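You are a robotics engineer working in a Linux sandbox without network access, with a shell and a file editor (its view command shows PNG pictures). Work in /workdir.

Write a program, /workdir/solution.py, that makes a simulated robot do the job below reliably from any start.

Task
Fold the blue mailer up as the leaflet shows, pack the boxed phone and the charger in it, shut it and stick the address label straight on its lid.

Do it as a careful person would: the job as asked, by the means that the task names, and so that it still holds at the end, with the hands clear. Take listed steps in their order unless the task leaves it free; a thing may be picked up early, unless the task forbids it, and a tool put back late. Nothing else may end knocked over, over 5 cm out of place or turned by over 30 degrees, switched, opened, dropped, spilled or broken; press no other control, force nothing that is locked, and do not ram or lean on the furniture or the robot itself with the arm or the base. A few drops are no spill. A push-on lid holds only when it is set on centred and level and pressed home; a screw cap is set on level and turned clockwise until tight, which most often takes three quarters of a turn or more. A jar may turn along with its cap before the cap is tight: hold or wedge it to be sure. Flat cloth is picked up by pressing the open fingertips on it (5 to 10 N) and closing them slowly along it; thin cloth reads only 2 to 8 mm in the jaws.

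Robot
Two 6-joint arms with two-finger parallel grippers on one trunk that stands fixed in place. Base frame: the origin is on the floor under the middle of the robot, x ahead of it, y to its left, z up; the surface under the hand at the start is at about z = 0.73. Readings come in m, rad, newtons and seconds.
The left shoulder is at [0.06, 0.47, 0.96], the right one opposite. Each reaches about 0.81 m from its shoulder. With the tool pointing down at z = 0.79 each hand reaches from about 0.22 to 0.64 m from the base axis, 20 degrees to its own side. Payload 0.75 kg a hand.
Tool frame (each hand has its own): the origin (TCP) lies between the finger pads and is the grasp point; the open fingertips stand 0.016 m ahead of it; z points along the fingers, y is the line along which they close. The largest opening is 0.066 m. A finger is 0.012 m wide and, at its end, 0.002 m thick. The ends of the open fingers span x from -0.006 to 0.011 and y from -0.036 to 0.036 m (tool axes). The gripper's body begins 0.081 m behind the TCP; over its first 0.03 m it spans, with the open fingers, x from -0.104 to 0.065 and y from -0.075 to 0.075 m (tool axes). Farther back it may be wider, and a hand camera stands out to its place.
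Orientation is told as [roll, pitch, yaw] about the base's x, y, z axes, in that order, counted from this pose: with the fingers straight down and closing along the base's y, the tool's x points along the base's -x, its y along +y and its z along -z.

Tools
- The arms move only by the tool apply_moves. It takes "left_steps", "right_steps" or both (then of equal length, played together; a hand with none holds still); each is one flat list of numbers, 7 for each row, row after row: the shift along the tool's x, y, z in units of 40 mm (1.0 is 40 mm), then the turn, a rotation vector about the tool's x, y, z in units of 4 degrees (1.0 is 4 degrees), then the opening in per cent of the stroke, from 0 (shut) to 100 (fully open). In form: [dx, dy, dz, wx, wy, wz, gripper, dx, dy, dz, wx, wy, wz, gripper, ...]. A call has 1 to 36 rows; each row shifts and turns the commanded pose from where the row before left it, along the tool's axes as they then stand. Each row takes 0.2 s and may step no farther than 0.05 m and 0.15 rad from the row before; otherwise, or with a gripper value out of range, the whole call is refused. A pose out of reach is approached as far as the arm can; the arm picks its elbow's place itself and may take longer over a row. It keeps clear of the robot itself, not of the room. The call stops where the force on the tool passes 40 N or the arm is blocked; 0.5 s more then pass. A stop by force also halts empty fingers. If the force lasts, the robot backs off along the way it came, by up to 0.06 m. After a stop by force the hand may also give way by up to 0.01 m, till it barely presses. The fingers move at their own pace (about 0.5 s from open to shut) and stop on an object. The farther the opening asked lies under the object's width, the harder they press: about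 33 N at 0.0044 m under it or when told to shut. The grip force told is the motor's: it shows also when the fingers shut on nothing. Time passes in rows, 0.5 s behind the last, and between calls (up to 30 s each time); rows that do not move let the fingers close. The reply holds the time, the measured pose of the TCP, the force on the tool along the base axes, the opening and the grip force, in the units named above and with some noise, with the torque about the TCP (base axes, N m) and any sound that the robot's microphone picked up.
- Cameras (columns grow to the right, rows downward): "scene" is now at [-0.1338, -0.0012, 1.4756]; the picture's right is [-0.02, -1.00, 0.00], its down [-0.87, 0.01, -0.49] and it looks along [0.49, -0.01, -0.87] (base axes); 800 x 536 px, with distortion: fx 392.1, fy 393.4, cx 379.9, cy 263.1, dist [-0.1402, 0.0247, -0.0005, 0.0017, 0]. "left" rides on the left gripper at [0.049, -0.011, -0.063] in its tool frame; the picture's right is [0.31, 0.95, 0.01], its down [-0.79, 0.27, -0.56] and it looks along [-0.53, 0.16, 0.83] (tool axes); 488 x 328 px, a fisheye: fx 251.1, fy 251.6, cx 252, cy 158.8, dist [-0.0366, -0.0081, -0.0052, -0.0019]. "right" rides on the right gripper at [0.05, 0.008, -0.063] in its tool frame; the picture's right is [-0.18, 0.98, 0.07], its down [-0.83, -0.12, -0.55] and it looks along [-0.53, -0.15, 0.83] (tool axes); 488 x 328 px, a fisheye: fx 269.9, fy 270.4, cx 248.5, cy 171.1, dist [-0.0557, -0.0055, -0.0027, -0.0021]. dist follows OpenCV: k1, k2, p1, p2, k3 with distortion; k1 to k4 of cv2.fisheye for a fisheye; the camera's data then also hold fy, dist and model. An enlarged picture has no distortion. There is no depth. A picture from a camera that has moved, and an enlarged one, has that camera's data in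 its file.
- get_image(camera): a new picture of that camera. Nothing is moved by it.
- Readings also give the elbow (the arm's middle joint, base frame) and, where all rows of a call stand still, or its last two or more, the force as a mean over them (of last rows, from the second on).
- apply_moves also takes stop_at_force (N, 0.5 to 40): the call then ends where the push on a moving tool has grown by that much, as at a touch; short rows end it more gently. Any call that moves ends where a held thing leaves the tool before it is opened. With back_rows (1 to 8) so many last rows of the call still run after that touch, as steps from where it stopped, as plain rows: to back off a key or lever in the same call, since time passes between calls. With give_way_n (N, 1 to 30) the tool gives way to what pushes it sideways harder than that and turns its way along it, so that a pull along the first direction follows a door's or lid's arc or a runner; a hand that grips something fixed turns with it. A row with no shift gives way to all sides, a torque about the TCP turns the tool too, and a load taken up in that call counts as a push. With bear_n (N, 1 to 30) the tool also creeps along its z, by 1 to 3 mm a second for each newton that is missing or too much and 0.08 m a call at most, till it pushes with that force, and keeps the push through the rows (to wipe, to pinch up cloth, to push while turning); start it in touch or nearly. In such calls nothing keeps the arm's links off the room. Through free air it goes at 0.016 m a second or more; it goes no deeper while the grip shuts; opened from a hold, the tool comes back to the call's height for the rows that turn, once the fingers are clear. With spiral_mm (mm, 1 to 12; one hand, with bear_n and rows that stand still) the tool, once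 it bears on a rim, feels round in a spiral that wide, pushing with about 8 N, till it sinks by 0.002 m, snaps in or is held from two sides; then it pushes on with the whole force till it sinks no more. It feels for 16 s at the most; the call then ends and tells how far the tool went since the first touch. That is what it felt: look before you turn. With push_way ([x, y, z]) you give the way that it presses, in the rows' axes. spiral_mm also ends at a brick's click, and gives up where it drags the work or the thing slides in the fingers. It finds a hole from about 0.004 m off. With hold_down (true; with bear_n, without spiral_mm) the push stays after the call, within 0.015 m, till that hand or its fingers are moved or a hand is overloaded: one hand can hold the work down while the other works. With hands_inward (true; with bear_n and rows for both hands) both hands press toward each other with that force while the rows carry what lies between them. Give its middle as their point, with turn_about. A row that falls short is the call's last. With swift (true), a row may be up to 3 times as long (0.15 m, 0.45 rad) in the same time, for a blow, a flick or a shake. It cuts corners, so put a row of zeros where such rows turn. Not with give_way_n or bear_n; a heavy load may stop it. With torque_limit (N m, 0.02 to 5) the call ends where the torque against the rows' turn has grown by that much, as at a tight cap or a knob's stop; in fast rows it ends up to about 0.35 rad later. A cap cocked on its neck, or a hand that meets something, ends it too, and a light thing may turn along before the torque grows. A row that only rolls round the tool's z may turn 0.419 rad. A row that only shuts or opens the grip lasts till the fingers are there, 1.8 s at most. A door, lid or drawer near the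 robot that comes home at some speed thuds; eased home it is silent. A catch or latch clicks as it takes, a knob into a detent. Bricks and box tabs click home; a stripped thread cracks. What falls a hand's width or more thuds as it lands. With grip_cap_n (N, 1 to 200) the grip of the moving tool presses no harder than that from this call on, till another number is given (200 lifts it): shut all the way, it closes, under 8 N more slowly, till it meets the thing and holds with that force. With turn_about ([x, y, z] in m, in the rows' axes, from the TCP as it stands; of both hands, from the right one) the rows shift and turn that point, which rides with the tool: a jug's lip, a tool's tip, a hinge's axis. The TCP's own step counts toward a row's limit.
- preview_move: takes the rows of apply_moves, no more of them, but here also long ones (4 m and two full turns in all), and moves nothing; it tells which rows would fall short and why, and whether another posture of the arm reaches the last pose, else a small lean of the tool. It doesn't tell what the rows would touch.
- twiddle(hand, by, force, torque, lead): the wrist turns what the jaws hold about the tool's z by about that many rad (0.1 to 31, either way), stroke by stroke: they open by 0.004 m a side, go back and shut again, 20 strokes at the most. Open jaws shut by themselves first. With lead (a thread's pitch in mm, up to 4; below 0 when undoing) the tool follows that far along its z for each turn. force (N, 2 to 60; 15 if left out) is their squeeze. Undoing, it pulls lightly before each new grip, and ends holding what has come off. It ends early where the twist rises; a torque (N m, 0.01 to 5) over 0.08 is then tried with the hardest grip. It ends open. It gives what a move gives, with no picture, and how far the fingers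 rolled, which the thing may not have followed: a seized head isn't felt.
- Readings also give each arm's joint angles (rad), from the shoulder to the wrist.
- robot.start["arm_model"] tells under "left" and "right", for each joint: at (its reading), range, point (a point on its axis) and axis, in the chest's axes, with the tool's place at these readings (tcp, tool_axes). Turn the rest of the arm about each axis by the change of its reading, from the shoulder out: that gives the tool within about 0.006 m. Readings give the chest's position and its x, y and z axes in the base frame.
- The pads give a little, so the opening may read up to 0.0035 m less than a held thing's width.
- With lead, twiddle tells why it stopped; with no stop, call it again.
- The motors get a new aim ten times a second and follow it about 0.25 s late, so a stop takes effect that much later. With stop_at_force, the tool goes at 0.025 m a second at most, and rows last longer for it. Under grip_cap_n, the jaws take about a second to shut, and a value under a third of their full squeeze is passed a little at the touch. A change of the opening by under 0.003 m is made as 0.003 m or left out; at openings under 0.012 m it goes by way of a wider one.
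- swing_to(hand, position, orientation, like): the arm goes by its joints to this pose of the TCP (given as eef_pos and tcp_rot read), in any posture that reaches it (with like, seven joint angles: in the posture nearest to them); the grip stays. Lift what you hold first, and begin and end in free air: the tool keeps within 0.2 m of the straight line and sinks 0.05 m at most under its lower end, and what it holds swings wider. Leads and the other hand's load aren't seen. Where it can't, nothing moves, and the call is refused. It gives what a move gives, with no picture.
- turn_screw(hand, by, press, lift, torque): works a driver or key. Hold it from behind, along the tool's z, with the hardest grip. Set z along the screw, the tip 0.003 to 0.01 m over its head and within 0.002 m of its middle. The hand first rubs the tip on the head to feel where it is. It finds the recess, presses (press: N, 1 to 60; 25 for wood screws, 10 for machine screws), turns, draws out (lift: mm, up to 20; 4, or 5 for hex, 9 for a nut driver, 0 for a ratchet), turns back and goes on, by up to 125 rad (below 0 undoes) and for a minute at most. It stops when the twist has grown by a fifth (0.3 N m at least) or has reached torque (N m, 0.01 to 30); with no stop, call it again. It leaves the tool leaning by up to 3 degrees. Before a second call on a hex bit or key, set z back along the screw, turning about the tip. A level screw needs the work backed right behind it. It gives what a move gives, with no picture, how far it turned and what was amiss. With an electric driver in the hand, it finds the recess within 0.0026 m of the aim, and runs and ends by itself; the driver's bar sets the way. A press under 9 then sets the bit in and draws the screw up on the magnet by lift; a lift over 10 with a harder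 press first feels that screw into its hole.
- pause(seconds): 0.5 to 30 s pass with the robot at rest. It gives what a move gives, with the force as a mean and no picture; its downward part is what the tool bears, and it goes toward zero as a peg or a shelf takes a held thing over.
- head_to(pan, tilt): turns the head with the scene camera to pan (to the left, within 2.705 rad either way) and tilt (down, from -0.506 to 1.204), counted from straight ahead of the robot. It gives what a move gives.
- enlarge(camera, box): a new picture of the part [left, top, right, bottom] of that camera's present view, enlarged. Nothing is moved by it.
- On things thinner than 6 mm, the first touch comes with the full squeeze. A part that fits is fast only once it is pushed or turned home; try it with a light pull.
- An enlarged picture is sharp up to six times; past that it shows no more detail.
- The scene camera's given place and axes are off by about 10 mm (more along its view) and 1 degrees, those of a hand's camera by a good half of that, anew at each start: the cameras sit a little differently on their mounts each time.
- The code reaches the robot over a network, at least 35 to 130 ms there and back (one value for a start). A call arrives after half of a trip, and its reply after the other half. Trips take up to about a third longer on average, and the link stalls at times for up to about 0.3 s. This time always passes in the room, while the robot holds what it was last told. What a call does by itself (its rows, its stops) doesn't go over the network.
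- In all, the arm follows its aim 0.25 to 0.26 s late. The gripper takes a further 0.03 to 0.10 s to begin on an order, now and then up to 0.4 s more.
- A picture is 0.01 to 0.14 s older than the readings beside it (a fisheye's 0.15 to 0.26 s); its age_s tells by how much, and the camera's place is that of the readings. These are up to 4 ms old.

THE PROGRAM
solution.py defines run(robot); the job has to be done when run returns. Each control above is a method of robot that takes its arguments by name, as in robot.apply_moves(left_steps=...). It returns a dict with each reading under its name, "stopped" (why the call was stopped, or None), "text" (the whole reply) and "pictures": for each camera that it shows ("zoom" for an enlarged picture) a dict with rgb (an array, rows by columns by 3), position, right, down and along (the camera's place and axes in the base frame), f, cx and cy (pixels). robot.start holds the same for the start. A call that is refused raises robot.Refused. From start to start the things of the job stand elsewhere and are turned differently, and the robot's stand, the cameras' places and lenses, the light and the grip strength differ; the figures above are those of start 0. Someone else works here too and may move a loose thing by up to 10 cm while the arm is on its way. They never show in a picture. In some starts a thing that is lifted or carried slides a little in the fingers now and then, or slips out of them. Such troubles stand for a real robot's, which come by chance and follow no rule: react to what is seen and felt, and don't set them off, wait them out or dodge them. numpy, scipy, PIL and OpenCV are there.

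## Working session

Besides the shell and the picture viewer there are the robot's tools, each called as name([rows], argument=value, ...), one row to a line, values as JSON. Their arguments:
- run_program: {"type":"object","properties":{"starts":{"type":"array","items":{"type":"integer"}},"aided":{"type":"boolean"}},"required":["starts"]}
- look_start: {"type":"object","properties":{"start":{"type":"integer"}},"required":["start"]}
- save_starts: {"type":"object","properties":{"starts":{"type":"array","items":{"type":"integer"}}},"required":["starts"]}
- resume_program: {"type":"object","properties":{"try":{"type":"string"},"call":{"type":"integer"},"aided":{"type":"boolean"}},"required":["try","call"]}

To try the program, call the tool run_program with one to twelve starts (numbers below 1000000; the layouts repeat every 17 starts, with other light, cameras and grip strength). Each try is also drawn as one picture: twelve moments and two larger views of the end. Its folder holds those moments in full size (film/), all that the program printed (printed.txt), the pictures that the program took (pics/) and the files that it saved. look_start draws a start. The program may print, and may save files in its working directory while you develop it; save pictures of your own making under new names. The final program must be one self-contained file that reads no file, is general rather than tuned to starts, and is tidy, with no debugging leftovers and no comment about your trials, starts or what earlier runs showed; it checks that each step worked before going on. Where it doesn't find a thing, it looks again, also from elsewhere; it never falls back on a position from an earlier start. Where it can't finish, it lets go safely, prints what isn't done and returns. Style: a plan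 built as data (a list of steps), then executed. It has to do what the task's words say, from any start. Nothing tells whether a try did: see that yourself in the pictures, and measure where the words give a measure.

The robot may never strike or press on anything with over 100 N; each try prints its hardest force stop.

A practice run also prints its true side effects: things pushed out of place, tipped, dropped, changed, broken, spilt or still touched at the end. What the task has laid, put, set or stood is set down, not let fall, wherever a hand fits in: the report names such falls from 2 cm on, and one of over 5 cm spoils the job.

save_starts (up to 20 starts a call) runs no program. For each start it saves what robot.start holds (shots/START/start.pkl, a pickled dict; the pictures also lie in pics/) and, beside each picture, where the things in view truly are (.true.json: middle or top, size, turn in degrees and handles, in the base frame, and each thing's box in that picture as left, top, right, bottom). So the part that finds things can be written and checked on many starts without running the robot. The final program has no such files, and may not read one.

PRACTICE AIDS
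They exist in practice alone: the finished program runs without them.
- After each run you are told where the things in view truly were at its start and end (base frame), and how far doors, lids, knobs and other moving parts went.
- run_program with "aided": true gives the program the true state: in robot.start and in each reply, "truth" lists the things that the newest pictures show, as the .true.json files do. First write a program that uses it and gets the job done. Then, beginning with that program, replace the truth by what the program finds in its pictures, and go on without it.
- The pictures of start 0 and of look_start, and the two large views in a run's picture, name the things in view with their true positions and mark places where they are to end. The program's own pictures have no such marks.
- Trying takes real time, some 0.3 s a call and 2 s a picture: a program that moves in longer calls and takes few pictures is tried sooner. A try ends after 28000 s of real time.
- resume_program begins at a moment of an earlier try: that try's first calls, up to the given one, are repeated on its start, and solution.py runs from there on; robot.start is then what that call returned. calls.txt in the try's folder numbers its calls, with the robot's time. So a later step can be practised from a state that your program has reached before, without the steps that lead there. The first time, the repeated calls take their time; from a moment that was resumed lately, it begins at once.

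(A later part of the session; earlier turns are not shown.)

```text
truly, parts that move: blue mailer right outer wall turns from 90 (shut) to 0 (open) degrees: -0 at the start, -0 to 90.5 on the way, 89.5 at the end; blue mailer front wall turns from 90 (shut) to 0 (open) degrees: 0 at the start, 0 to 145.5 on the way, 89.3 at the end; blue mailer back wall turns from 90 (shut) to 0 (open) degrees: -0 at the start, -0 to 109 on the way, 91.2 at the end; blue mailer right front ear turns from 90 (shut) to 0 (open) degrees: -0 at the start, -25.5 to 171 on the way, 89.5 at the end; blue mailer right back ear turns from 90 (shut) to 0 (open) degrees: 0 at the start, -1.3 to 163.8 on the way, 89.5 at the end; blue mailer right wall top turns from 90 (shut) to 0 (open) degrees: -0 at the start, -0 to 98.9 on the way, 92.4 at the end; blue mailer right inner wall turns from 90 (shut) to 0 (open) degrees: -0 at the start, -0 to 110.6 on the way, 86.9 at the end; blue mailer lid turns from 90 (shut) to 0 (open) degrees: -0 at the start, -70.5 to 91.5 on the way, 91.5 at the end
find the things and make room: the charger has been moved
The mailer is packed, shut and labelled.

start 105: the program ran to its end; ended at 1278 s after 463 calls; force stops 0; side effects: none; picture: runs/086_start105/film.png
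truly, at the start (base frame, m): blue mailer middle [0.335, 0.025, 0.737], turned -100.0 degrees; boxed phone middle [0.576, 0.292, 0.744], turned 131.0 degrees; blue mailer inside top [0.339, 0.024, 0.738], turned -100.0 degrees; charger middle [0.388, 0.339, 0.744], turned 124.0 degrees; address label middle [0.278, -0.305, 0.811], turned -94.0 degrees; blue mailer left inner wall middle [0.368, 0.21, 0.737], turned to -0.0 degrees (shut 90.0, open 0.0); blue mailer right outer wall middle [0.313, -0.096, 0.737], turned to -0.0 degrees (shut 90.0, open 0.0); blue mailer right back ear middle [0.393, -0.1, 0.737], turned to 0.0 degrees (shut 90.0, open 0.0); blue mailer left wall top middle [0.362, 0.178, 0.737], turned to -0.0 degrees (shut 90.0, open 0.0); blue mailer right wall top middle [0.307, -0.129, 0.737], turned to -0.0 degrees (shut 90.0, open 0.0); blue mailer left outer wall middle [0.356, 0.146, 0.737], turned to -0.0 degrees (shut 90.0, open 0.0); blue mailer left back ear middle [0.433, 0.122, 0.737], turned to 0.0 degrees (shut 90.0, open 0.0); blue mailer right inner wall middle [0.302, -0.16, 0.737], turned to -0.0 degrees (shut 90.0, open 0.0); blue mailer back wall middle [0.415, 0.011, 0.737], turned to -0.0 degrees (shut 90.0, open 0.0); blue mailer right front ear middle [0.237, -0.072, 0.737], turned to -0.0 degrees (shut 90.0, open 0.0); blue mailer right lid wing middle [0.475, -0.105, 0.737], turned to 0.0 degrees (shut 90.0, open 0.0)
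truly, at the end (base frame, m): blue mailer middle [0.322, 0.156, 0.737], turned -85.0 degrees; charger middle [0.326, 0.145, 0.764], turned 94.0 degrees; address label middle [0.325, 0.14, 0.795], turned -85.0 degrees; blue mailer right wall top middle [0.33, 0.067, 0.796], turned to 92.8 degrees (shut 90.0, open 0.0); blue mailer left wall top middle [0.314, 0.246, 0.796], turned to 82.8 degrees (shut 90.0, open 0.0); blue mailer right outer wall middle [0.331, 0.063, 0.767], turned to 89.5 degrees (shut 90.0, open 0.0); blue mailer left outer wall middle [0.314, 0.25, 0.767], turned to 89.6 degrees (shut 90.0, open 0.0); blue mailer right front ear middle [0.301, 0.064, 0.765], turned to 89.4 degrees (shut 90.0, open 0.0); blue mailer left front ear middle [0.285, 0.244, 0.765], turned to 89.4 degrees (shut 90.0, open 0.0); blue mailer left inner wall middle [0.314, 0.243, 0.768], turned to 96.4 degrees (shut 90.0, open 0.0); blue mailer right inner wall middle [0.33, 0.07, 0.767], turned to 86.5 degrees (shut 90.0, open 0.0); blue mailer left lid wing middle [0.316, 0.238, 0.772], turned to 89.8 degrees (shut 90.0, open 0.0); blue mailer right lid wing middle [0.331, 0.076, 0.772], turned to 92.6 degrees (shut 90.0, open 0.0); blue mailer lid middle [0.323, 0.157, 0.794], turned to 91.4 degrees (shut 90.0, open 0.0); blue mailer tuck flap middle [0.274, 0.152, 0.765], turned to 88.1 degrees (shut 90.0, open 0.0); blue mailer front wall middle [0.271, 0.152, 0.766], turned to 89.3 degrees (shut 90.0, open 0.0)
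truly, parts that move: blue mailer left inner wall turns from 90 (shut) to 0 (open) degrees: -0 at the start, -0 to 110.8 on the way, 96.4 at the end; blue mailer right outer wall turns from 90 (shut) to 0 (open) degrees: -0 at the start, -0.1 to 90.4 on the way, 89.5 at the end; blue mailer right back ear turns from 90 (shut) to 0 (open) degrees: 0 at the start, -1.2 to 168.8 on the way, 89.5 at the end; blue mailer left wall top turns from 90 (shut) to 0 (open) degrees: -0 at the start, -0 to 99.4 on the way, 82.8 at the end; blue mailer right wall top turns from 90 (shut) to 0 (open) degrees: -0 at the start, -0 to 93.5 on the way, 92.8 at the end; blue mailer left outer wall turns from 90 (shut) to 0 (open) degrees: -0 at the start, -0.1 to 90.4 on the way, 89.6 at the end; blue mailer left back ear turns from 90 (shut) to 0 (open) degrees: 0 at the start, -5.6 to 162.9 on the way, 89.5 at the end; blue mailer right inner wall turns from 90 (shut) to 0 (open) degrees: -0 at the start, -0 to 111.2 on the way, 86.5 at the end
stick the address label on: the label isn't in the fingers
stick the address label on: the address label has been moved
The mailer is packed, shut and labelled.

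start 106: the program ran to its end; ended at 1215 s after 447 calls; force stops 0; side effects: none; picture: runs/086_start106/film.png
truly, at the start (base frame, m): blue mailer middle [0.355, -0.042, 0.727], turned -88.0 degrees; boxed phone middle [0.532, 0.398, 0.734], turned 56.0 degrees; blue mailer inside top [0.359, -0.042, 0.728], turned -88.0 degrees; charger middle [0.443, 0.217, 0.734], turned -104.0 degrees; address label middle [0.49, -0.326, 0.801], turned -93.0 degrees; blue mailer left inner wall middle [0.348, 0.146, 0.727], turned to -0.0 degrees (shut 90.0, open 0.0); blue mailer left wall top middle [0.349, 0.114, 0.727], turned to -0.0 degrees (shut 90.0, open 0.0); blue mailer right outer wall middle [0.36, -0.165, 0.727], turned to -0.0 degrees (shut 90.0, open 0.0); blue mailer left back ear middle [0.43, 0.073, 0.727], turned to 0.0 degrees (shut 90.0, open 0.0); blue mailer right front ear middle [0.28, -0.158, 0.727], turned to -0.0 degrees (shut 90.0, open 0.0); blue mailer front wall middle [0.275, -0.045, 0.727], turned to 0.0 degrees (shut 90.0, open 0.0); small grey plug middle [0.507, 0.484, 0.729], turned -122.0 degrees; blue mailer right wall top middle [0.361, -0.198, 0.727], turned to -0.0 degrees (shut 90.0, open 0.0); blue mailer left outer wall middle [0.351, 0.081, 0.727], turned to -0.0 degrees (shut 90.0, open 0.0); blue mailer left lid wing middle [0.512, 0.067, 0.727], turned to 0.0 degrees (shut 90.0, open 0.0); blue mailer right back ear middle [0.439, -0.151, 0.727], turned to 0.0 degrees (shut 90.0, open 0.0)
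truly, at the end (base frame, m): blue mailer middle [0.342, 0.066, 0.727], turned -87.0 degrees; charger middle [0.339, 0.066, 0.754], turned -88.0 degrees; address label middle [0.344, 0.048, 0.785], turned -87.0 degrees; blue mailer left wall top middle [0.337, 0.156, 0.786], turned to 93.3 degrees (shut 90.0, open 0.0); blue mailer right wall top middle [0.347, -0.024, 0.786], turned to 91.5 degrees (shut 90.0, open 0.0); blue mailer left outer wall middle [0.337, 0.16, 0.757], turned to 89.6 degrees (shut 90.0, open 0.0); blue mailer right outer wall middle [0.347, -0.027, 0.757], turned to 89.5 degrees (shut 90.0, open 0.0); blue mailer left front ear middle [0.308, 0.154, 0.755], turned to 89.6 degrees (shut 90.0, open 0.0); blue mailer right front ear middle [0.318, -0.025, 0.755], turned to 89.5 degrees (shut 90.0, open 0.0); blue mailer left inner wall middle [0.337, 0.152, 0.757], turned to 86.0 degrees (shut 90.0, open 0.0); blue mailer left lid wing middle [0.339, 0.147, 0.762], turned to 91.9 degrees (shut 90.0, open 0.0); blue mailer right inner wall middle [0.347, -0.02, 0.757], turned to 87.8 degrees (shut 90.0, open 0.0); blue mailer right lid wing middle [0.348, -0.015, 0.762], turned to 90.4 degrees (shut 90.0, open 0.0); blue mailer lid middle [0.343, 0.066, 0.784], turned to 91.5 degrees (shut 90.0, open 0.0); blue mailer front wall middle [0.29, 0.063, 0.756], turned to 89.3 degrees (shut 90.0, open 0.0); blue mailer tuck flap middle [0.293, 0.063, 0.755], turned to 88.1 degrees (shut 90.0, open 0.0)
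truly, parts that move: blue mailer left inner wall turns from 90 (shut) to 0 (open) degrees: -0 at the start, -0 to 110.2 on the way, 86 at the end; blue mailer left wall top turns from 90 (shut) to 0 (open) degrees: -0 at the start, -0 to 99.5 on the way, 93.3 at the end; blue mailer right outer wall turns from 90 (shut) to 0 (open) degrees: -0 at the start, -0 to 90.5 on the way, 89.5 at the end; blue mailer left back ear turns from 90 (shut) to 0 (open) degrees: 0 at the start, -6.9 to 164.6 on the way, 89.5 at the end; blue mailer right front ear turns from 90 (shut) to 0 (open) degrees: -0 at the start, -14.9 to 169.2 on the way, 89.5 at the end; blue mailer front wall turns from 90 (shut) to 0 (open) degrees: 0 at the start, 0 to 142 on the way, 89.3 at the end; blue mailer right wall top turns from 90 (shut) to 0 (open) degrees: -0 at the start, -0 to 94.5 on the way, 91.5 at the end; blue mailer left outer wall turns from 90 (shut) to 0 (open) degrees: -0 at the start, -0 to 90.4 on the way, 89.6 at the end
The mailer is packed, shut and labelled.

start 107: the program ran to its end; ended at 1339 s after 509 calls; force stops 1, the hardest at 42 N; side effects: none; picture: runs/086_start107/film.png
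truly, at the start (base frame, m): blue mailer middle [0.294, 0.073, 0.732], turned -123.0 degrees; boxed phone middle [0.418, 0.439, 0.739], turned -101.0 degrees; blue mailer inside top [0.297, 0.071, 0.734], turned -123.0 degrees; charger middle [0.267, 0.32, 0.739], turned 128.0 degrees; address label middle [0.428, -0.215, 0.806], turned -114.0 degrees; blue mailer right outer wall middle [0.227, -0.031, 0.732], turned to -0.0 degrees (shut 90.0, open 0.0); blue mailer back wall middle [0.362, 0.029, 0.732], turned to -0.0 degrees (shut 90.0, open 0.0); blue mailer right back ear middle [0.3, -0.065, 0.732], turned to 0.0 degrees (shut 90.0, open 0.0); blue mailer right wall top middle [0.21, -0.059, 0.732], turned to -0.0 degrees (shut 90.0, open 0.0); blue mailer front wall middle [0.226, 0.116, 0.732], turned to 0.0 degrees (shut 90.0, open 0.0); blue mailer right front ear middle [0.166, 0.021, 0.732], turned to -0.0 degrees (shut 90.0, open 0.0); blue mailer right inner wall middle [0.192, -0.085, 0.732], turned to -0.0 degrees (shut 90.0, open 0.0); blue mailer lid middle [0.429, -0.014, 0.732], turned to -0.0 degrees (shut 90.0, open 0.0); blue mailer right lid wing middle [0.373, -0.101, 0.732], turned to 0.0 degrees (shut 90.0, open 0.0); blue mailer left back ear middle [0.421, 0.125, 0.732], turned to 0.0 degrees (shut 90.0, open 0.0); blue mailer left outer wall middle [0.36, 0.176, 0.732], turned to -0.0 degrees (shut 90.0, open 0.0)
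truly, at the end (base frame, m): blue mailer middle [0.313, 0.142, 0.732], turned -80.0 degrees; charger middle [0.311, 0.145, 0.759], turned 100.0 degrees; address label middle [0.317, 0.125, 0.791], turned -80.0 degrees; blue mailer right wall top middle [0.329, 0.054, 0.791], turned to 92.2 degrees (shut 90.0, open 0.0); blue mailer left wall top middle [0.297, 0.231, 0.791], turned to 90.1 degrees (shut 90.0, open 0.0); blue mailer right outer wall middle [0.33, 0.05, 0.762], turned to 89.5 degrees (shut 90.0, open 0.0); blue mailer left outer wall middle [0.296, 0.234, 0.762], turned to 89.5 degrees (shut 90.0, open 0.0); blue mailer right front ear middle [0.3, 0.048, 0.76], turned to 89.5 degrees (shut 90.0, open 0.0); blue mailer left front ear middle [0.268, 0.226, 0.76], turned to 89.4 degrees (shut 90.0, open 0.0); blue mailer right inner wall middle [0.328, 0.057, 0.762], turned to 87.1 degrees (shut 90.0, open 0.0); blue mailer left inner wall middle [0.298, 0.227, 0.762], turned to 89.2 degrees (shut 90.0, open 0.0); blue mailer right lid wing middle [0.329, 0.062, 0.767], turned to 90.4 degrees (shut 90.0, open 0.0); blue mailer left lid wing middle [0.3, 0.223, 0.767], turned to 90.8 degrees (shut 90.0, open 0.0); label feeder middle [0.469, -0.233, 0.768], turned -114.0 degrees; blue mailer lid middle [0.313, 0.142, 0.789], turned to 91.5 degrees (shut 90.0, open 0.0); blue mailer front wall middle [0.262, 0.133, 0.761], turned to 89.3 degrees (shut 90.0, open 0.0)
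truly, parts that move: blue mailer right outer wall turns from 90 (shut) to 0 (open) degrees: -0 at the start, -0 to 90.5 on the way, 89.5 at the end; blue mailer back wall turns from 90 (shut) to 0 (open) degrees: -0 at the start, -0 to 109.8 on the way, 91.2 at the end; blue mailer right back ear turns from 90 (shut) to 0 (open) degrees: 0 at the start, -1.1 to 163.8 on the way, 89.5 at the end; blue mailer right wall top turns from 90 (shut) to 0 (open) degrees: -0 at the start, -0 to 94.4 on the way, 92.2 at the end; blue mailer front wall turns from 90 (shut) to 0 (open) degrees: 0 at the start, 0 to 140.9 on the way, 89.3 at the end; blue mailer right front ear turns from 90 (shut) to 0 (open) degrees: -0 at the start, -12.7 to 171.2 on the way, 89.5 at the end; blue mailer right inner wall turns from 90 (shut) to 0 (open) degrees: -0 at the start, -0 to 110.9 on the way, 87.1 at the end; blue mailer lid turns from 90 (shut) to 0 (open) degrees: -0 at the start, -70.4 to 91.5 on the way, 91.5 at the end
crease the right side wall: stopped in row 1 (left hand): the force on the tool passed its limit at 42 N (the readings are from after the stop)
The mailer is packed, shut and labelled.

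start 108: the program ran to its end; ended at 1271 s after 481 calls; force stops 0; side effects: none; picture: runs/086_start108/film.png
truly, at the start (base frame, m): blue mailer middle [0.334, -0.061, 0.733], turned -82.0 degrees; boxed phone middle [0.45, 0.225, 0.74], turned 155.0 degrees; blue mailer inside top [0.338, -0.061, 0.735], turned -82.0 degrees; charger middle [0.332, 0.326, 0.74], turned 97.0 degrees; address label middle [0.45, -0.358, 0.807], turned -115.0 degrees; blue mailer right outer wall middle [0.352, -0.183, 0.733], turned to -0.0 degrees (shut 90.0, open 0.0); blue mailer right front ear middle [0.272, -0.184, 0.733], turned to -0.0 degrees (shut 90.0, open 0.0); blue mailer front wall middle [0.254, -0.073, 0.733], turned to 0.0 degrees (shut 90.0, open 0.0); blue mailer right wall top middle [0.357, -0.215, 0.733], turned to -0.0 degrees (shut 90.0, open 0.0); blue mailer right back ear middle [0.429, -0.161, 0.733], turned to 0.0 degrees (shut 90.0, open 0.0); blue mailer back wall middle [0.414, -0.049, 0.733], turned to -0.0 degrees (shut 90.0, open 0.0); blue mailer right inner wall middle [0.362, -0.247, 0.733], turned to -0.0 degrees (shut 90.0, open 0.0); blue mailer right lid wing middle [0.508, -0.14, 0.733], turned to 0.0 degrees (shut 90.0, open 0.0); blue mailer lid middle [0.493, -0.038, 0.733], turned to -0.0 degrees (shut 90.0, open 0.0); blue mailer left inner wall middle [0.307, 0.124, 0.733], turned to -0.0 degrees (shut 90.0, open 0.0); blue mailer left outer wall middle [0.316, 0.06, 0.733], turned to -0.0 degrees (shut 90.0, open 0.0)
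truly, at the end (base frame, m): blue mailer middle [0.345, 0.033, 0.733], turned -87.0 degrees; charger middle [0.347, 0.03, 0.76], turned 89.0 degrees; address label middle [0.346, 0.015, 0.792], turned -87.0 degrees; blue mailer right wall top middle [0.349, -0.057, 0.792], turned to 92.5 degrees (shut 90.0, open 0.0); blue mailer left wall top middle [0.34, 0.123, 0.792], turned to 87.7 degrees (shut 90.0, open 0.0); blue mailer right outer wall middle [0.35, -0.061, 0.763], turned to 89.5 degrees (shut 90.0, open 0.0); blue mailer left outer wall middle [0.34, 0.126, 0.763], turned to 89.5 degrees (shut 90.0, open 0.0); blue mailer right front ear middle [0.32, -0.059, 0.762], turned to 89.4 degrees (shut 90.0, open 0.0); blue mailer left front ear middle [0.311, 0.121, 0.762], turned to 89.4 degrees (shut 90.0, open 0.0); blue mailer right lid wing middle [0.35, -0.049, 0.769], turned to 89.0 degrees (shut 90.0, open 0.0); blue mailer right inner wall middle [0.349, -0.053, 0.763], turned to 86.8 degrees (shut 90.0, open 0.0); blue mailer left inner wall middle [0.34, 0.119, 0.764], turned to 91.6 degrees (shut 90.0, open 0.0); blue mailer left lid wing middle [0.342, 0.114, 0.769], turned to 91.4 degrees (shut 90.0, open 0.0); grey lead middle [0.351, 0.435, 0.734]; blue mailer lid middle [0.345, 0.033, 0.79], turned to 91.5 degrees (shut 90.0, open 0.0); blue mailer front wall middle [0.293, 0.03, 0.763], turned to 89.3 degrees (shut 90.0, open 0.0)
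truly, parts that move: blue mailer right outer wall turns from 90 (shut) to 0 (open) degrees: -0 at the start, -0 to 90.5 on the way, 89.5 at the end; blue mailer right front ear turns from 90 (shut) to 0 (open) degrees: -0 at the start, -22.6 to 168.3 on the way, 89.4 at the end; blue mailer front wall turns from 90 (shut) to 0 (open) degrees: 0 at the start, 0 to 144.4 on the way, 89.3 at the end; blue mailer right wall top turns from 90 (shut) to 0 (open) degrees: -0 at the start, -0 to 98 on the way, 92.5 at the end; blue mailer right back ear turns from 90 (shut) to 0 (open) degrees: 0 at the start, -1.2 to 165.5 on the way, 89.5 at the end; blue mailer back wall turns from 90 (shut) to 0 (open) degrees: -0 at the start, -0 to 110.4 on the way, 91.2 at the end; blue mailer right inner wall turns from 90 (shut) to 0 (open) degrees: -0 at the start, -0 to 110.4 on the way, 86.8 at the end; blue mailer right lid wing turns from 90 (shut) to 0 (open) degrees: 0 at the start, 0 to 154.5 on the way, 89 at the end
pack the boxed phone: the boxed phone has been moved
pack the boxed phone: stopped in row 4 (left hand): the held thing left the tool
The mailer is packed, shut and labelled.

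start 109: the program ran to its end; ended at 780 s after 271 calls; force stops 0; side effects: post box front is still touched; post box right side is still touched; post box right inner is still touched; picture: runs/086_start109/film.png
truly, at the start (base frame, m): blue mailer middle [0.326, -0.028, 0.729], turned -94.0 degrees; boxed phone middle [0.386, 0.406, 0.736], turned -134.0 degrees; blue mailer inside top [0.33, -0.028, 0.73], turned -94.0 degrees; charger middle [0.543, 0.123, 0.736], turned 65.0 degrees; address label middle [0.442, -0.308, 0.803], turned -83.0 degrees; blue mailer left inner wall middle [0.338, 0.16, 0.729], turned to -0.0 degrees (shut 90.0, open 0.0); blue mailer left wall top middle [0.336, 0.128, 0.729], turned to -0.0 degrees (shut 90.0, open 0.0); blue mailer left back ear middle [0.413, 0.08, 0.729], turned to 0.0 degrees (shut 90.0, open 0.0); blue mailer left outer wall middle [0.334, 0.095, 0.729], turned to -0.0 degrees (shut 90.0, open 0.0); blue mailer right outer wall middle [0.319, -0.15, 0.729], turned to -0.0 degrees (shut 90.0, open 0.0); blue mailer right back ear middle [0.399, -0.145, 0.729], turned to 0.0 degrees (shut 90.0, open 0.0); blue mailer right wall top middle [0.317, -0.183, 0.729], turned to -0.0 degrees (shut 90.0, open 0.0); blue mailer right front ear middle [0.24, -0.135, 0.729], turned to -0.0 degrees (shut 90.0, open 0.0); blue mailer left lid wing middle [0.493, 0.066, 0.729], turned to 0.0 degrees (shut 90.0, open 0.0); blue mailer back wall middle [0.407, -0.033, 0.729], turned to -0.0 degrees (shut 90.0, open 0.0); blue mailer right inner wall middle [0.315, -0.215, 0.729], turned to -0.0 degrees (shut 90.0, open 0.0)
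truly, at the end (base frame, m): blue mailer middle [0.327, -0.179, 0.831], turned -82.0 degrees; boxed phone middle [0.386, 0.406, 0.736], turned -134.0 degrees; blue mailer inside top [0.33, -0.179, 0.829], turned -82.0 degrees; charger middle [0.547, 0.279, 0.736], turned 66.0 degrees; address label middle [0.442, -0.308, 0.803], turned -83.0 degrees; blue mailer right front ear middle [0.342, -0.268, 0.877], turned to 89.2 degrees (shut 90.0, open 0.0); blue mailer right wall top middle [0.386, -0.263, 0.869], turned to 73.1 degrees (shut 90.0, open 0.0); blue mailer right outer wall middle [0.363, -0.269, 0.85], turned to 88.8 degrees (shut 90.0, open 0.0); blue mailer right inner wall middle [0.364, -0.254, 0.853], turned to 90.3 degrees (shut 90.0, open 0.0); blue mailer front wall middle [0.313, -0.181, 0.893], turned to 80.7 degrees (shut 90.0, open 0.0); blue mailer back wall middle [0.385, -0.171, 0.807], turned to 80.6 degrees (shut 90.0, open 0.0); blue mailer right lid wing middle [0.474, -0.262, 0.82], turned to 7.7 degrees (shut 90.0, open 0.0); blue mailer lid middle [0.459, -0.16, 0.817], turned to -35.0 degrees (shut 90.0, open 0.0); label feeder middle [0.486, -0.302, 0.765], turned -83.0 degrees; blue mailer left front ear middle [0.316, -0.086, 0.878], turned to 79.8 degrees (shut 90.0, open 0.0); blue mailer left inner wall middle [0.303, 0.007, 0.834], turned to 1.4 degrees (shut 90.0, open 0.0)
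truly, parts that move: blue mailer left inner wall turns from 90 (shut) to 0 (open) degrees: -0 at the start, -0 to 1.4 on the way, 1.4 at the end; blue mailer left wall top turns from 90 (shut) to 0 (open) degrees: -0 at the start, -0 to 1.5 on the way, 1.5 at the end; blue mailer left back ear turns from 90 (shut) to 0 (open) degrees: 0 at the start, -7.1 to 166.2 on the way, 90 at the end; blue mailer left outer wall turns from 90 (shut) to 0 (open) degrees: -0 at the start, -0 to 3.7 on the way, 3.7 at the end; blue mailer right outer wall turns from 90 (shut) to 0 (open) degrees: -0 at the start, -0.1 to 90.5 on the way, 88.8 at the end; blue mailer right back ear turns from 90 (shut) to 0 (open) degrees: 0 at the start, -1.3 to 166.2 on the way, 89.2 at the end; blue mailer right wall top turns from 90 (shut) to 0 (open) degrees: -0 at the start, -0 to 95.9 on the way, 73.1 at the end; blue mailer right front ear turns from 90 (shut) to 0 (open) degrees: -0 at the start, -16.8 to 161.9 on the way, 89.2 at the end
roll and lock the right side wall: the right hand has no hold on the rolled wall
Stopped: the mailer doesn't look as it should. Not done: roll and lock the right side wall; crease the left side wall; raise the left side wall; roll and lock the left side wall; pack the boxed phone; pack the charger; fold the tuck flap; fold the right wing; fold the left wing; shut the lid; stick the address label on; press the lid home.

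start 110: the program ran to its end; ended at 1218 s after 450 calls; force stops 0; side effects: none; picture: runs/086_start110/film.png
truly, at the start (base frame, m): blue mailer middle [0.338, 0.002, 0.728], turned -83.0 degrees; boxed phone middle [0.522, 0.42, 0.735], turned -39.0 degrees; blue mailer inside top [0.342, 0.002, 0.73], turned -83.0 degrees; charger middle [0.52, 0.267, 0.736], turned -76.0 degrees; address label middle [0.505, -0.302, 0.802], turned -90.0 degrees; blue mailer right outer wall middle [0.353, -0.121, 0.728], turned to -0.0 degrees (shut 90.0, open 0.0); blue mailer right wall top middle [0.357, -0.153, 0.728], turned to -0.0 degrees (shut 90.0, open 0.0); blue mailer right front ear middle [0.273, -0.12, 0.728], turned to -0.0 degrees (shut 90.0, open 0.0); blue mailer right back ear middle [0.43, -0.1, 0.728], turned to 0.0 degrees (shut 90.0, open 0.0); blue mailer right inner wall middle [0.361, -0.185, 0.728], turned to -0.0 degrees (shut 90.0, open 0.0); blue mailer front wall middle [0.258, -0.008, 0.728], turned to 0.0 degrees (shut 90.0, open 0.0); blue mailer back wall middle [0.418, 0.011, 0.728], turned to -0.0 degrees (shut 90.0, open 0.0); blue mailer right lid wing middle [0.51, -0.081, 0.728], turned to 0.0 degrees (shut 90.0, open 0.0); blue mailer lid middle [0.497, 0.021, 0.728], turned to -0.0 degrees (shut 90.0, open 0.0); blue mailer left outer wall middle [0.323, 0.124, 0.728], turned to -0.0 degrees (shut 90.0, open 0.0); blue mailer left front ear middle [0.245, 0.103, 0.728], turned to -0.0 degrees (shut 90.0, open 0.0)
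truly, at the end (base frame, m): blue mailer middle [0.326, 0.096, 0.728], turned -86.0 degrees; boxed phone middle [0.327, 0.092, 0.738], turned -86.0 degrees; charger middle [0.327, 0.095, 0.756], turned -87.0 degrees; address label middle [0.327, 0.075, 0.787], turned -86.0 degrees; blue mailer left wall top middle [0.319, 0.186, 0.788], turned to 83.1 degrees (shut 90.0, open 0.0); blue mailer right wall top middle [0.333, 0.006, 0.787], turned to 92.3 degrees (shut 90.0, open 0.0); blue mailer right outer wall middle [0.333, 0.003, 0.758], turned to 89.5 degrees (shut 90.0, open 0.0); blue mailer left outer wall middle [0.319, 0.189, 0.758], turned to 89.6 degrees (shut 90.0, open 0.0); blue mailer right front ear middle [0.303, 0.004, 0.757], turned to 89.5 degrees (shut 90.0, open 0.0); blue mailer left front ear middle [0.29, 0.184, 0.757], turned to 89.4 degrees (shut 90.0, open 0.0); blue mailer left inner wall middle [0.319, 0.182, 0.76], turned to 96.1 degrees (shut 90.0, open 0.0); blue mailer right lid wing middle [0.333, 0.014, 0.764], turned to 89.0 degrees (shut 90.0, open 0.0); blue mailer left lid wing middle [0.321, 0.178, 0.764], turned to 89.0 degrees (shut 90.0, open 0.0); blue mailer right inner wall middle [0.332, 0.01, 0.758], turned to 87.0 degrees (shut 90.0, open 0.0); blue mailer lid middle [0.326, 0.096, 0.785], turned to 91.5 degrees (shut 90.0, open 0.0); grey lead middle [0.335, 0.514, 0.729]
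truly, parts that move: blue mailer right outer wall turns from 90 (shut) to 0 (open) degrees: -0 at the start, -0 to 90.5 on the way, 89.5 at the end; blue mailer right wall top turns from 90 (shut) to 0 (open) degrees: -0 at the start, -0 to 97.8 on the way, 92.3 at the end; blue mailer right front ear turns from 90 (shut) to 0 (open) degrees: -0 at the start, -21.1 to 164.9 on the way, 89.5 at the end; blue mailer right back ear turns from 90 (shut) to 0 (open) degrees: 0 at the start, -1.2 to 160.9 on the way, 89.5 at the end; blue mailer right inner wall turns from 90 (shut) to 0 (open) degrees: -0 at the start, -0 to 109.9 on the way, 87 at the end; blue mailer front wall turns from 90 (shut) to 0 (open) degrees: 0 at the start, 0 to 143.9 on the way, 89.3 at the end; blue mailer back wall turns from 90 (shut) to 0 (open) degrees: -0 at the start, -0 to 106.1 on the way, 91.1 at the end; blue mailer right lid wing turns from 90 (shut) to 0 (open) degrees: 0 at the start, 0 to 146.4 on the way, 89 at the end
The mailer is packed, shut and labelled.

start 111: the program ran to its end; ended at 1243 s after 466 calls; force stops 0; side effects: none; picture: runs/086_start111/film.png
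truly, at the start (base frame, m): blue mailer middle [0.308, 0.053, 0.722], turned -89.0 degrees; boxed phone middle [0.594, 0.256, 0.729], turned 140.0 degrees; blue mailer inside top [0.312, 0.054, 0.723], turned -89.0 degrees; charger middle [0.467, 0.295, 0.729], turned -113.0 degrees; address label middle [0.512, -0.209, 0.796], turned -77.0 degrees; blue mailer left back ear middle [0.386, 0.168, 0.722], turned to 0.0 degrees (shut 90.0, open 0.0); blue mailer left wall top middle [0.305, 0.209, 0.722], turned to -0.0 degrees (shut 90.0, open 0.0); blue mailer left inner wall middle [0.304, 0.241, 0.722], turned to -0.0 degrees (shut 90.0, open 0.0); blue mailer left outer wall middle [0.306, 0.176, 0.722], turned to -0.0 degrees (shut 90.0, open 0.0); blue mailer right outer wall middle [0.311, -0.069, 0.722], turned to -0.0 degrees (shut 90.0, open 0.0); blue mailer left lid wing middle [0.467, 0.16, 0.722], turned to 0.0 degrees (shut 90.0, open 0.0); blue mailer right front ear middle [0.231, -0.061, 0.722], turned to -0.0 degrees (shut 90.0, open 0.0); blue mailer right wall top middle [0.312, -0.102, 0.722], turned to -0.0 degrees (shut 90.0, open 0.0); blue mailer left front ear middle [0.226, 0.164, 0.722], turned to -0.0 degrees (shut 90.0, open 0.0); blue mailer right inner wall middle [0.312, -0.134, 0.722], turned to -0.0 degrees (shut 90.0, open 0.0); blue mailer right back ear middle [0.39, -0.057, 0.722], turned to 0.0 degrees (shut 90.0, open 0.0)
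truly, at the end (base frame, m): blue mailer middle [0.336, -0.01, 0.722], turned -87.0 degrees; charger middle [0.342, -0.012, 0.749], turned -88.0 degrees; address label middle [0.335, -0.029, 0.78], turned -87.0 degrees; blue mailer right wall top middle [0.341, -0.1, 0.781], turned to 89.6 degrees (shut 90.0, open 0.0); blue mailer left wall top middle [0.331, 0.08, 0.781], turned to 94.2 degrees (shut 90.0, open 0.0); blue mailer right outer wall middle [0.342, -0.104, 0.752], turned to 89.5 degrees (shut 90.0, open 0.0); blue mailer left outer wall middle [0.331, 0.083, 0.752], turned to 89.6 degrees (shut 90.0, open 0.0); blue mailer left front ear middle [0.302, 0.078, 0.75], turned to 89.4 degrees (shut 90.0, open 0.0); blue mailer right front ear middle [0.312, -0.102, 0.75], turned to 89.4 degrees (shut 90.0, open 0.0); blue mailer right inner wall middle [0.341, -0.096, 0.752], turned to 89.7 degrees (shut 90.0, open 0.0); blue mailer right lid wing middle [0.342, -0.092, 0.757], turned to 89.0 degrees (shut 90.0, open 0.0); blue mailer left inner wall middle [0.331, 0.076, 0.752], turned to 85.1 degrees (shut 90.0, open 0.0); blue mailer left lid wing middle [0.333, 0.071, 0.757], turned to 92.8 degrees (shut 90.0, open 0.0); blue mailer lid middle [0.336, -0.01, 0.778], turned to 91.5 degrees (shut 90.0, open 0.0); blue mailer front wall middle [0.284, -0.013, 0.751], turned to 89.3 degrees (shut 90.0, open 0.0); blue mailer tuck flap middle [0.287, -0.013, 0.75], turned to 88.1 degrees (shut 90.0, open 0.0)
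truly, parts that move: blue mailer left back ear turns from 90 (shut) to 0 (open) degrees: 0 at the start, -6.8 to 167.5 on the way, 89.5 at the end; blue mailer left wall top turns from 90 (shut) to 0 (open) degrees: -0 at the start, -0 to 99.3 on the way, 94.2 at the end; blue mailer left inner wall turns from 90 (shut) to 0 (open) degrees: -0 at the start, -0 to 110 on the way, 85.1 at the end; blue mailer left outer wall turns from 90 (shut) to 0 (open) degrees: -0 at the start, -0.1 to 90.5 on the way, 89.6 at the end; blue mailer right outer wall turns from 90 (shut) to 0 (open) degrees: -0 at the start, -0 to 90.4 on the way, 89.5 at the end; blue mailer left lid wing turns from 90 (shut) to 0 (open) degrees: 0 at the start, -16.4 to 160.6 on the way, 92.8 at the end; blue mailer right front ear turns from 90 (shut) to 0 (open) degrees: -0 at the start, -22.7 to 171.5 on the way, 89.4 at the end; blue mailer right wall top turns from 90 (shut) to 0 (open) degrees: -0 at the start, -0 to 98.1 on the way, 89.6 at the end
The mailer is packed, shut and labelled.

start 112: the program ran to its end; ended at 1301 s after 468 calls; force stops 0; side effects: none; picture: runs/086_start112/film.png
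truly, at the start (base frame, m): blue mailer middle [0.269, 0.019, 0.732], turned -97.0 degrees; boxed phone middle [0.466, 0.292, 0.739], turned -149.0 degrees; blue mailer inside top [0.273, 0.019, 0.733], turned -97.0 degrees; charger middle [0.249, 0.375, 0.739], turned 146.0 degrees; address label middle [0.399, -0.221, 0.806], turned -109.0 degrees; blue mailer back wall middle [0.349, 0.009, 0.732], turned to -0.0 degrees (shut 90.0, open 0.0); blue mailer right back ear middle [0.334, -0.102, 0.732], turned to 0.0 degrees (shut 90.0, open 0.0); blue mailer lid middle [0.428, -0.001, 0.732], turned to -0.0 degrees (shut 90.0, open 0.0); blue mailer right lid wing middle [0.415, -0.104, 0.732], turned to 0.0 degrees (shut 90.0, open 0.0); blue mailer right outer wall middle [0.253, -0.103, 0.732], turned to -0.0 degrees (shut 90.0, open 0.0); blue mailer left inner wall middle [0.293, 0.206, 0.732], turned to -0.0 degrees (shut 90.0, open 0.0); blue mailer right wall top middle [0.249, -0.135, 0.732], turned to -0.0 degrees (shut 90.0, open 0.0); blue mailer left wall top middle [0.289, 0.174, 0.732], turned to -0.0 degrees (shut 90.0, open 0.0); blue mailer tuck flap middle [0.503, -0.01, 0.732], turned to -0.0 degrees (shut 90.0, open 0.0); blue mailer left back ear middle [0.362, 0.121, 0.732], turned to 0.0 degrees (shut 90.0, open 0.0); blue mailer left lid wing middle [0.441, 0.102, 0.732], turned to 0.0 degrees (shut 90.0, open 0.0)
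truly, at the end (base frame, m): blue mailer middle [0.322, 0.123, 0.732], turned -85.0 degrees; charger middle [0.324, 0.122, 0.759], turned 95.0 degrees; address label middle [0.32, 0.104, 0.79], turned -85.0 degrees; blue mailer left wall top middle [0.313, 0.213, 0.791], turned to 88.4 degrees (shut 90.0, open 0.0); blue mailer right wall top middle [0.33, 0.033, 0.791], turned to 88.7 degrees (shut 90.0, open 0.0); blue mailer left outer wall middle [0.313, 0.216, 0.762], turned to 89.5 degrees (shut 90.0, open 0.0); blue mailer right outer wall middle [0.33, 0.03, 0.762], turned to 89.5 degrees (shut 90.0, open 0.0); blue mailer left front ear middle [0.284, 0.21, 0.76], turned to 89.4 degrees (shut 90.0, open 0.0); blue mailer left inner wall middle [0.314, 0.209, 0.762], turned to 90.9 degrees (shut 90.0, open 0.0); blue mailer right front ear middle [0.3, 0.031, 0.76], turned to 89.6 degrees (shut 90.0, open 0.0); blue mailer left lid wing middle [0.315, 0.204, 0.767], turned to 91.6 degrees (shut 90.0, open 0.0); blue mailer right inner wall middle [0.329, 0.037, 0.762], turned to 90.6 degrees (shut 90.0, open 0.0); blue mailer right lid wing middle [0.33, 0.041, 0.767], turned to 89.8 degrees (shut 90.0, open 0.0); label feeder middle [0.442, -0.236, 0.768], turned -109.0 degrees; grey lead middle [0.309, 0.511, 0.732]; blue mailer lid middle [0.322, 0.123, 0.789], turned to 91.4 degrees (shut 90.0, open 0.0)
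truly, parts that move: blue mailer back wall turns from 90 (shut) to 0 (open) degrees: -0 at the start, -0 to 140 on the way, 91.2 at the end; blue mailer right back ear turns from 90 (shut) to 0 (open) degrees: 0 at the start, -1.3 to 164.7 on the way, 89.6 at the end; blue mailer lid turns from 90 (shut) to 0 (open) degrees: -0 at the start, -71.1 to 91.5 on the way, 91.4 at the end; blue mailer right lid wing turns from 90 (shut) to 0 (open) degrees: 0 at the start, -0.5 to 155.2 on the way, 89.8 at the end; blue mailer right outer wall turns from 90 (shut) to 0 (open) degrees: -0 at the start, -0.1 to 90.5 on the way, 89.5 at the end; blue mailer left inner wall turns from 90 (shut) to 0 (open) degrees: -0 at the start, -0 to 110.4 on the way, 90.9 at the end; blue mailer right wall top turns from 90 (shut) to 0 (open) degrees: -0 at the start, -0 to 97.2 on the way, 88.7 at the end; blue mailer left wall top turns from 90 (shut) to 0 (open) degrees: -0 at the start, -0 to 99.1 on the way, 88.4 at the end
The mailer is packed, shut and labelled.

start 113: the program ran to its end; ended at 1258 s after 451 calls; force stops 0; side effects: none; picture: runs/086_start113/film.png
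truly, at the start (base frame, m): blue mailer middle [0.313, 0.065, 0.732], turned -102.0 degrees; boxed phone middle [0.544, 0.259, 0.739], turned 43.0 degrees; blue mailer inside top [0.317, 0.064, 0.734], turned -102.0 degrees; charger middle [0.281, 0.327, 0.739], turned 111.0 degrees; address label middle [0.354, -0.286, 0.806], turned -66.0 degrees; blue mailer left inner wall middle [0.354, 0.249, 0.732], turned to -0.0 degrees (shut 90.0, open 0.0); blue mailer right back ear middle [0.367, -0.062, 0.732], turned to 0.0 degrees (shut 90.0, open 0.0); blue mailer left wall top middle [0.347, 0.217, 0.732], turned to -0.0 degrees (shut 90.0, open 0.0); blue mailer right outer wall middle [0.287, -0.055, 0.732], turned to -0.0 degrees (shut 90.0, open 0.0); blue mailer right wall top middle [0.28, -0.087, 0.732], turned to -0.0 degrees (shut 90.0, open 0.0); blue mailer right lid wing middle [0.448, -0.07, 0.732], turned to 0.0 degrees (shut 90.0, open 0.0); blue mailer left back ear middle [0.415, 0.158, 0.732], turned to 0.0 degrees (shut 90.0, open 0.0); blue mailer back wall middle [0.392, 0.048, 0.732], turned to -0.0 degrees (shut 90.0, open 0.0); blue mailer right inner wall middle [0.273, -0.118, 0.732], turned to -0.0 degrees (shut 90.0, open 0.0); blue mailer left outer wall middle [0.34, 0.185, 0.732], turned to -0.0 degrees (shut 90.0, open 0.0); blue mailer lid middle [0.47, 0.031, 0.732], turned to -0.0 degrees (shut 90.0, open 0.0)
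truly, at the end (base frame, m): blue mailer middle [0.349, 0.059, 0.732], turned -89.0 degrees; blue mailer inside top [0.353, 0.059, 0.734], turned -89.0 degrees; charger middle [0.35, 0.054, 0.759], turned 90.0 degrees; address label middle [0.346, 0.039, 0.79], turned -89.0 degrees; blue mailer left wall top middle [0.347, 0.149, 0.791], turned to 90.0 degrees (shut 90.0, open 0.0); blue mailer right wall top middle [0.35, -0.031, 0.791], turned to 88.2 degrees (shut 90.0, open 0.0); label feeder middle [0.395, -0.267, 0.768], turned -66.0 degrees; blue mailer left outer wall middle [0.347, 0.152, 0.762], turned to 89.5 degrees (shut 90.0, open 0.0); blue mailer left front ear middle [0.318, 0.148, 0.761], turned to 89.4 degrees (shut 90.0, open 0.0); blue mailer right outer wall middle [0.35, -0.035, 0.762], turned to 89.5 degrees (shut 90.0, open 0.0); blue mailer left inner wall middle [0.348, 0.145, 0.763], turned to 89.3 degrees (shut 90.0, open 0.0); blue mailer left lid wing middle [0.349, 0.141, 0.767], turned to 90.4 degrees (shut 90.0, open 0.0); blue mailer right front ear middle [0.32, -0.032, 0.761], turned to 89.7 degrees (shut 90.0, open 0.0); blue mailer right inner wall middle [0.35, -0.028, 0.763], turned to 91.1 degrees (shut 90.0, open 0.0); blue mailer right lid wing middle [0.351, -0.024, 0.767], turned to 89.0 degrees (shut 90.0, open 0.0); blue mailer right back ear middle [0.378, -0.031, 0.76], turned to 90.0 degrees (shut 90.0, open 0.0)
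truly, parts that move: blue mailer left inner wall turns from 90 (shut) to 0 (open) degrees: -0 at the start, -0 to 110.6 on the way, 89.3 at the end; blue mailer right back ear turns from 90 (shut) to 0 (open) degrees: 0 at the start, -1.1 to 168.5 on the way, 90 at the end; blue mailer left wall top turns from 90 (shut) to 0 (open) degrees: -0 at the start, -0 to 99.4 on the way, 90 at the end; blue mailer right outer wall turns from 90 (shut) to 0 (open) degrees: -0 at the start, -0 to 90.4 on the way, 89.5 at the end; blue mailer right wall top turns from 90 (shut) to 0 (open) degrees: -0 at the start, -0 to 89.3 on the way, 88.2 at the end; blue mailer right lid wing turns from 90 (shut) to 0 (open) degrees: 0 at the start, -0.1 to 152.4 on the way, 89 at the end; blue mailer left back ear turns from 90 (shut) to 0 (open) degrees: 0 at the start, -8 to 161.8 on the way, 89.5 at the end; blue mailer back wall turns from 90 (shut) to 0 (open) degrees: -0 at the start, -0 to 110.7 on the way, 91.2 at the end
The mailer is packed, shut and labelled.
```

```bash
cd /workdir && ls && ls runs | tail -15 && ls runs/086_start109 runs/086_start109/film && cat runs/086_start109/printed.txt && wc -l src/*.py
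```

```text
__pycache__
brief.sh
build.sh
cal2.py
col1.py
col2.py
col3.py
col4.py
dry.py
dryall.sh
ed
exp
fit1.py
fit2.py
fit3.py
fit4.py
fit5.py
fit6.py
fit7.py
fit8.py
geo0.py
geo1.py
last.sh
leaf.py
lib.py
log.sh
mkout.py
mont.py
old
opt.py
pics
runs
shots
show.sh
solution.py
src
start0
sub.py
t1.py
t2.py
t3.py
t4.py
t5.py
t6.py
t7.py
tab.py
th1.py
top.py
tr.sh
tr1.py
tr2.py
tr3.py
tr4.py
tr5.py
tr6.py
tr7.py
vis.py
085_start81
085_start83
085_start91
086_start102
086_start103
086_start104
086_start105
086_start106
086_start107
086_start108
086_start109
086_start110
086_start111
086_start112
086_start113
runs/086_start109:
calls.txt
film
film.png
pics
printed.txt
solution.py

runs/086_start109/film:
00_0s.png
01_23s.png
02_61s.png
03_103s.png
04_131s.png
05_165s.png
06_223s.png
07_296s.png
08_392s.png
09_514s.png
10_635s.png
11_780s.png
roll and lock the right side wall: the right hand has no hold on the rolled wall
Stopped: the mailer doesn't look as it should. Not done: roll and lock the right side wall; crease the left side wall; raise the left side wall; roll and lock the left side wall; pack the boxed phone; pack the charger; fold the tuck flap; fold the right wing; fold the left wing; shut the lid; stick the address label on; press the lid home.
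   206 src/a_base.py
   202 src/b_arms.py
    82 src/c_cam.py
   156 src/d_blank.py
    80 src/e_panels.py
   180 src/f_track.py
    96 src/g_things.py
   692 src/h_job.py
   194 src/i_look.py
   248 src/j_plan.py
  2136 total
```

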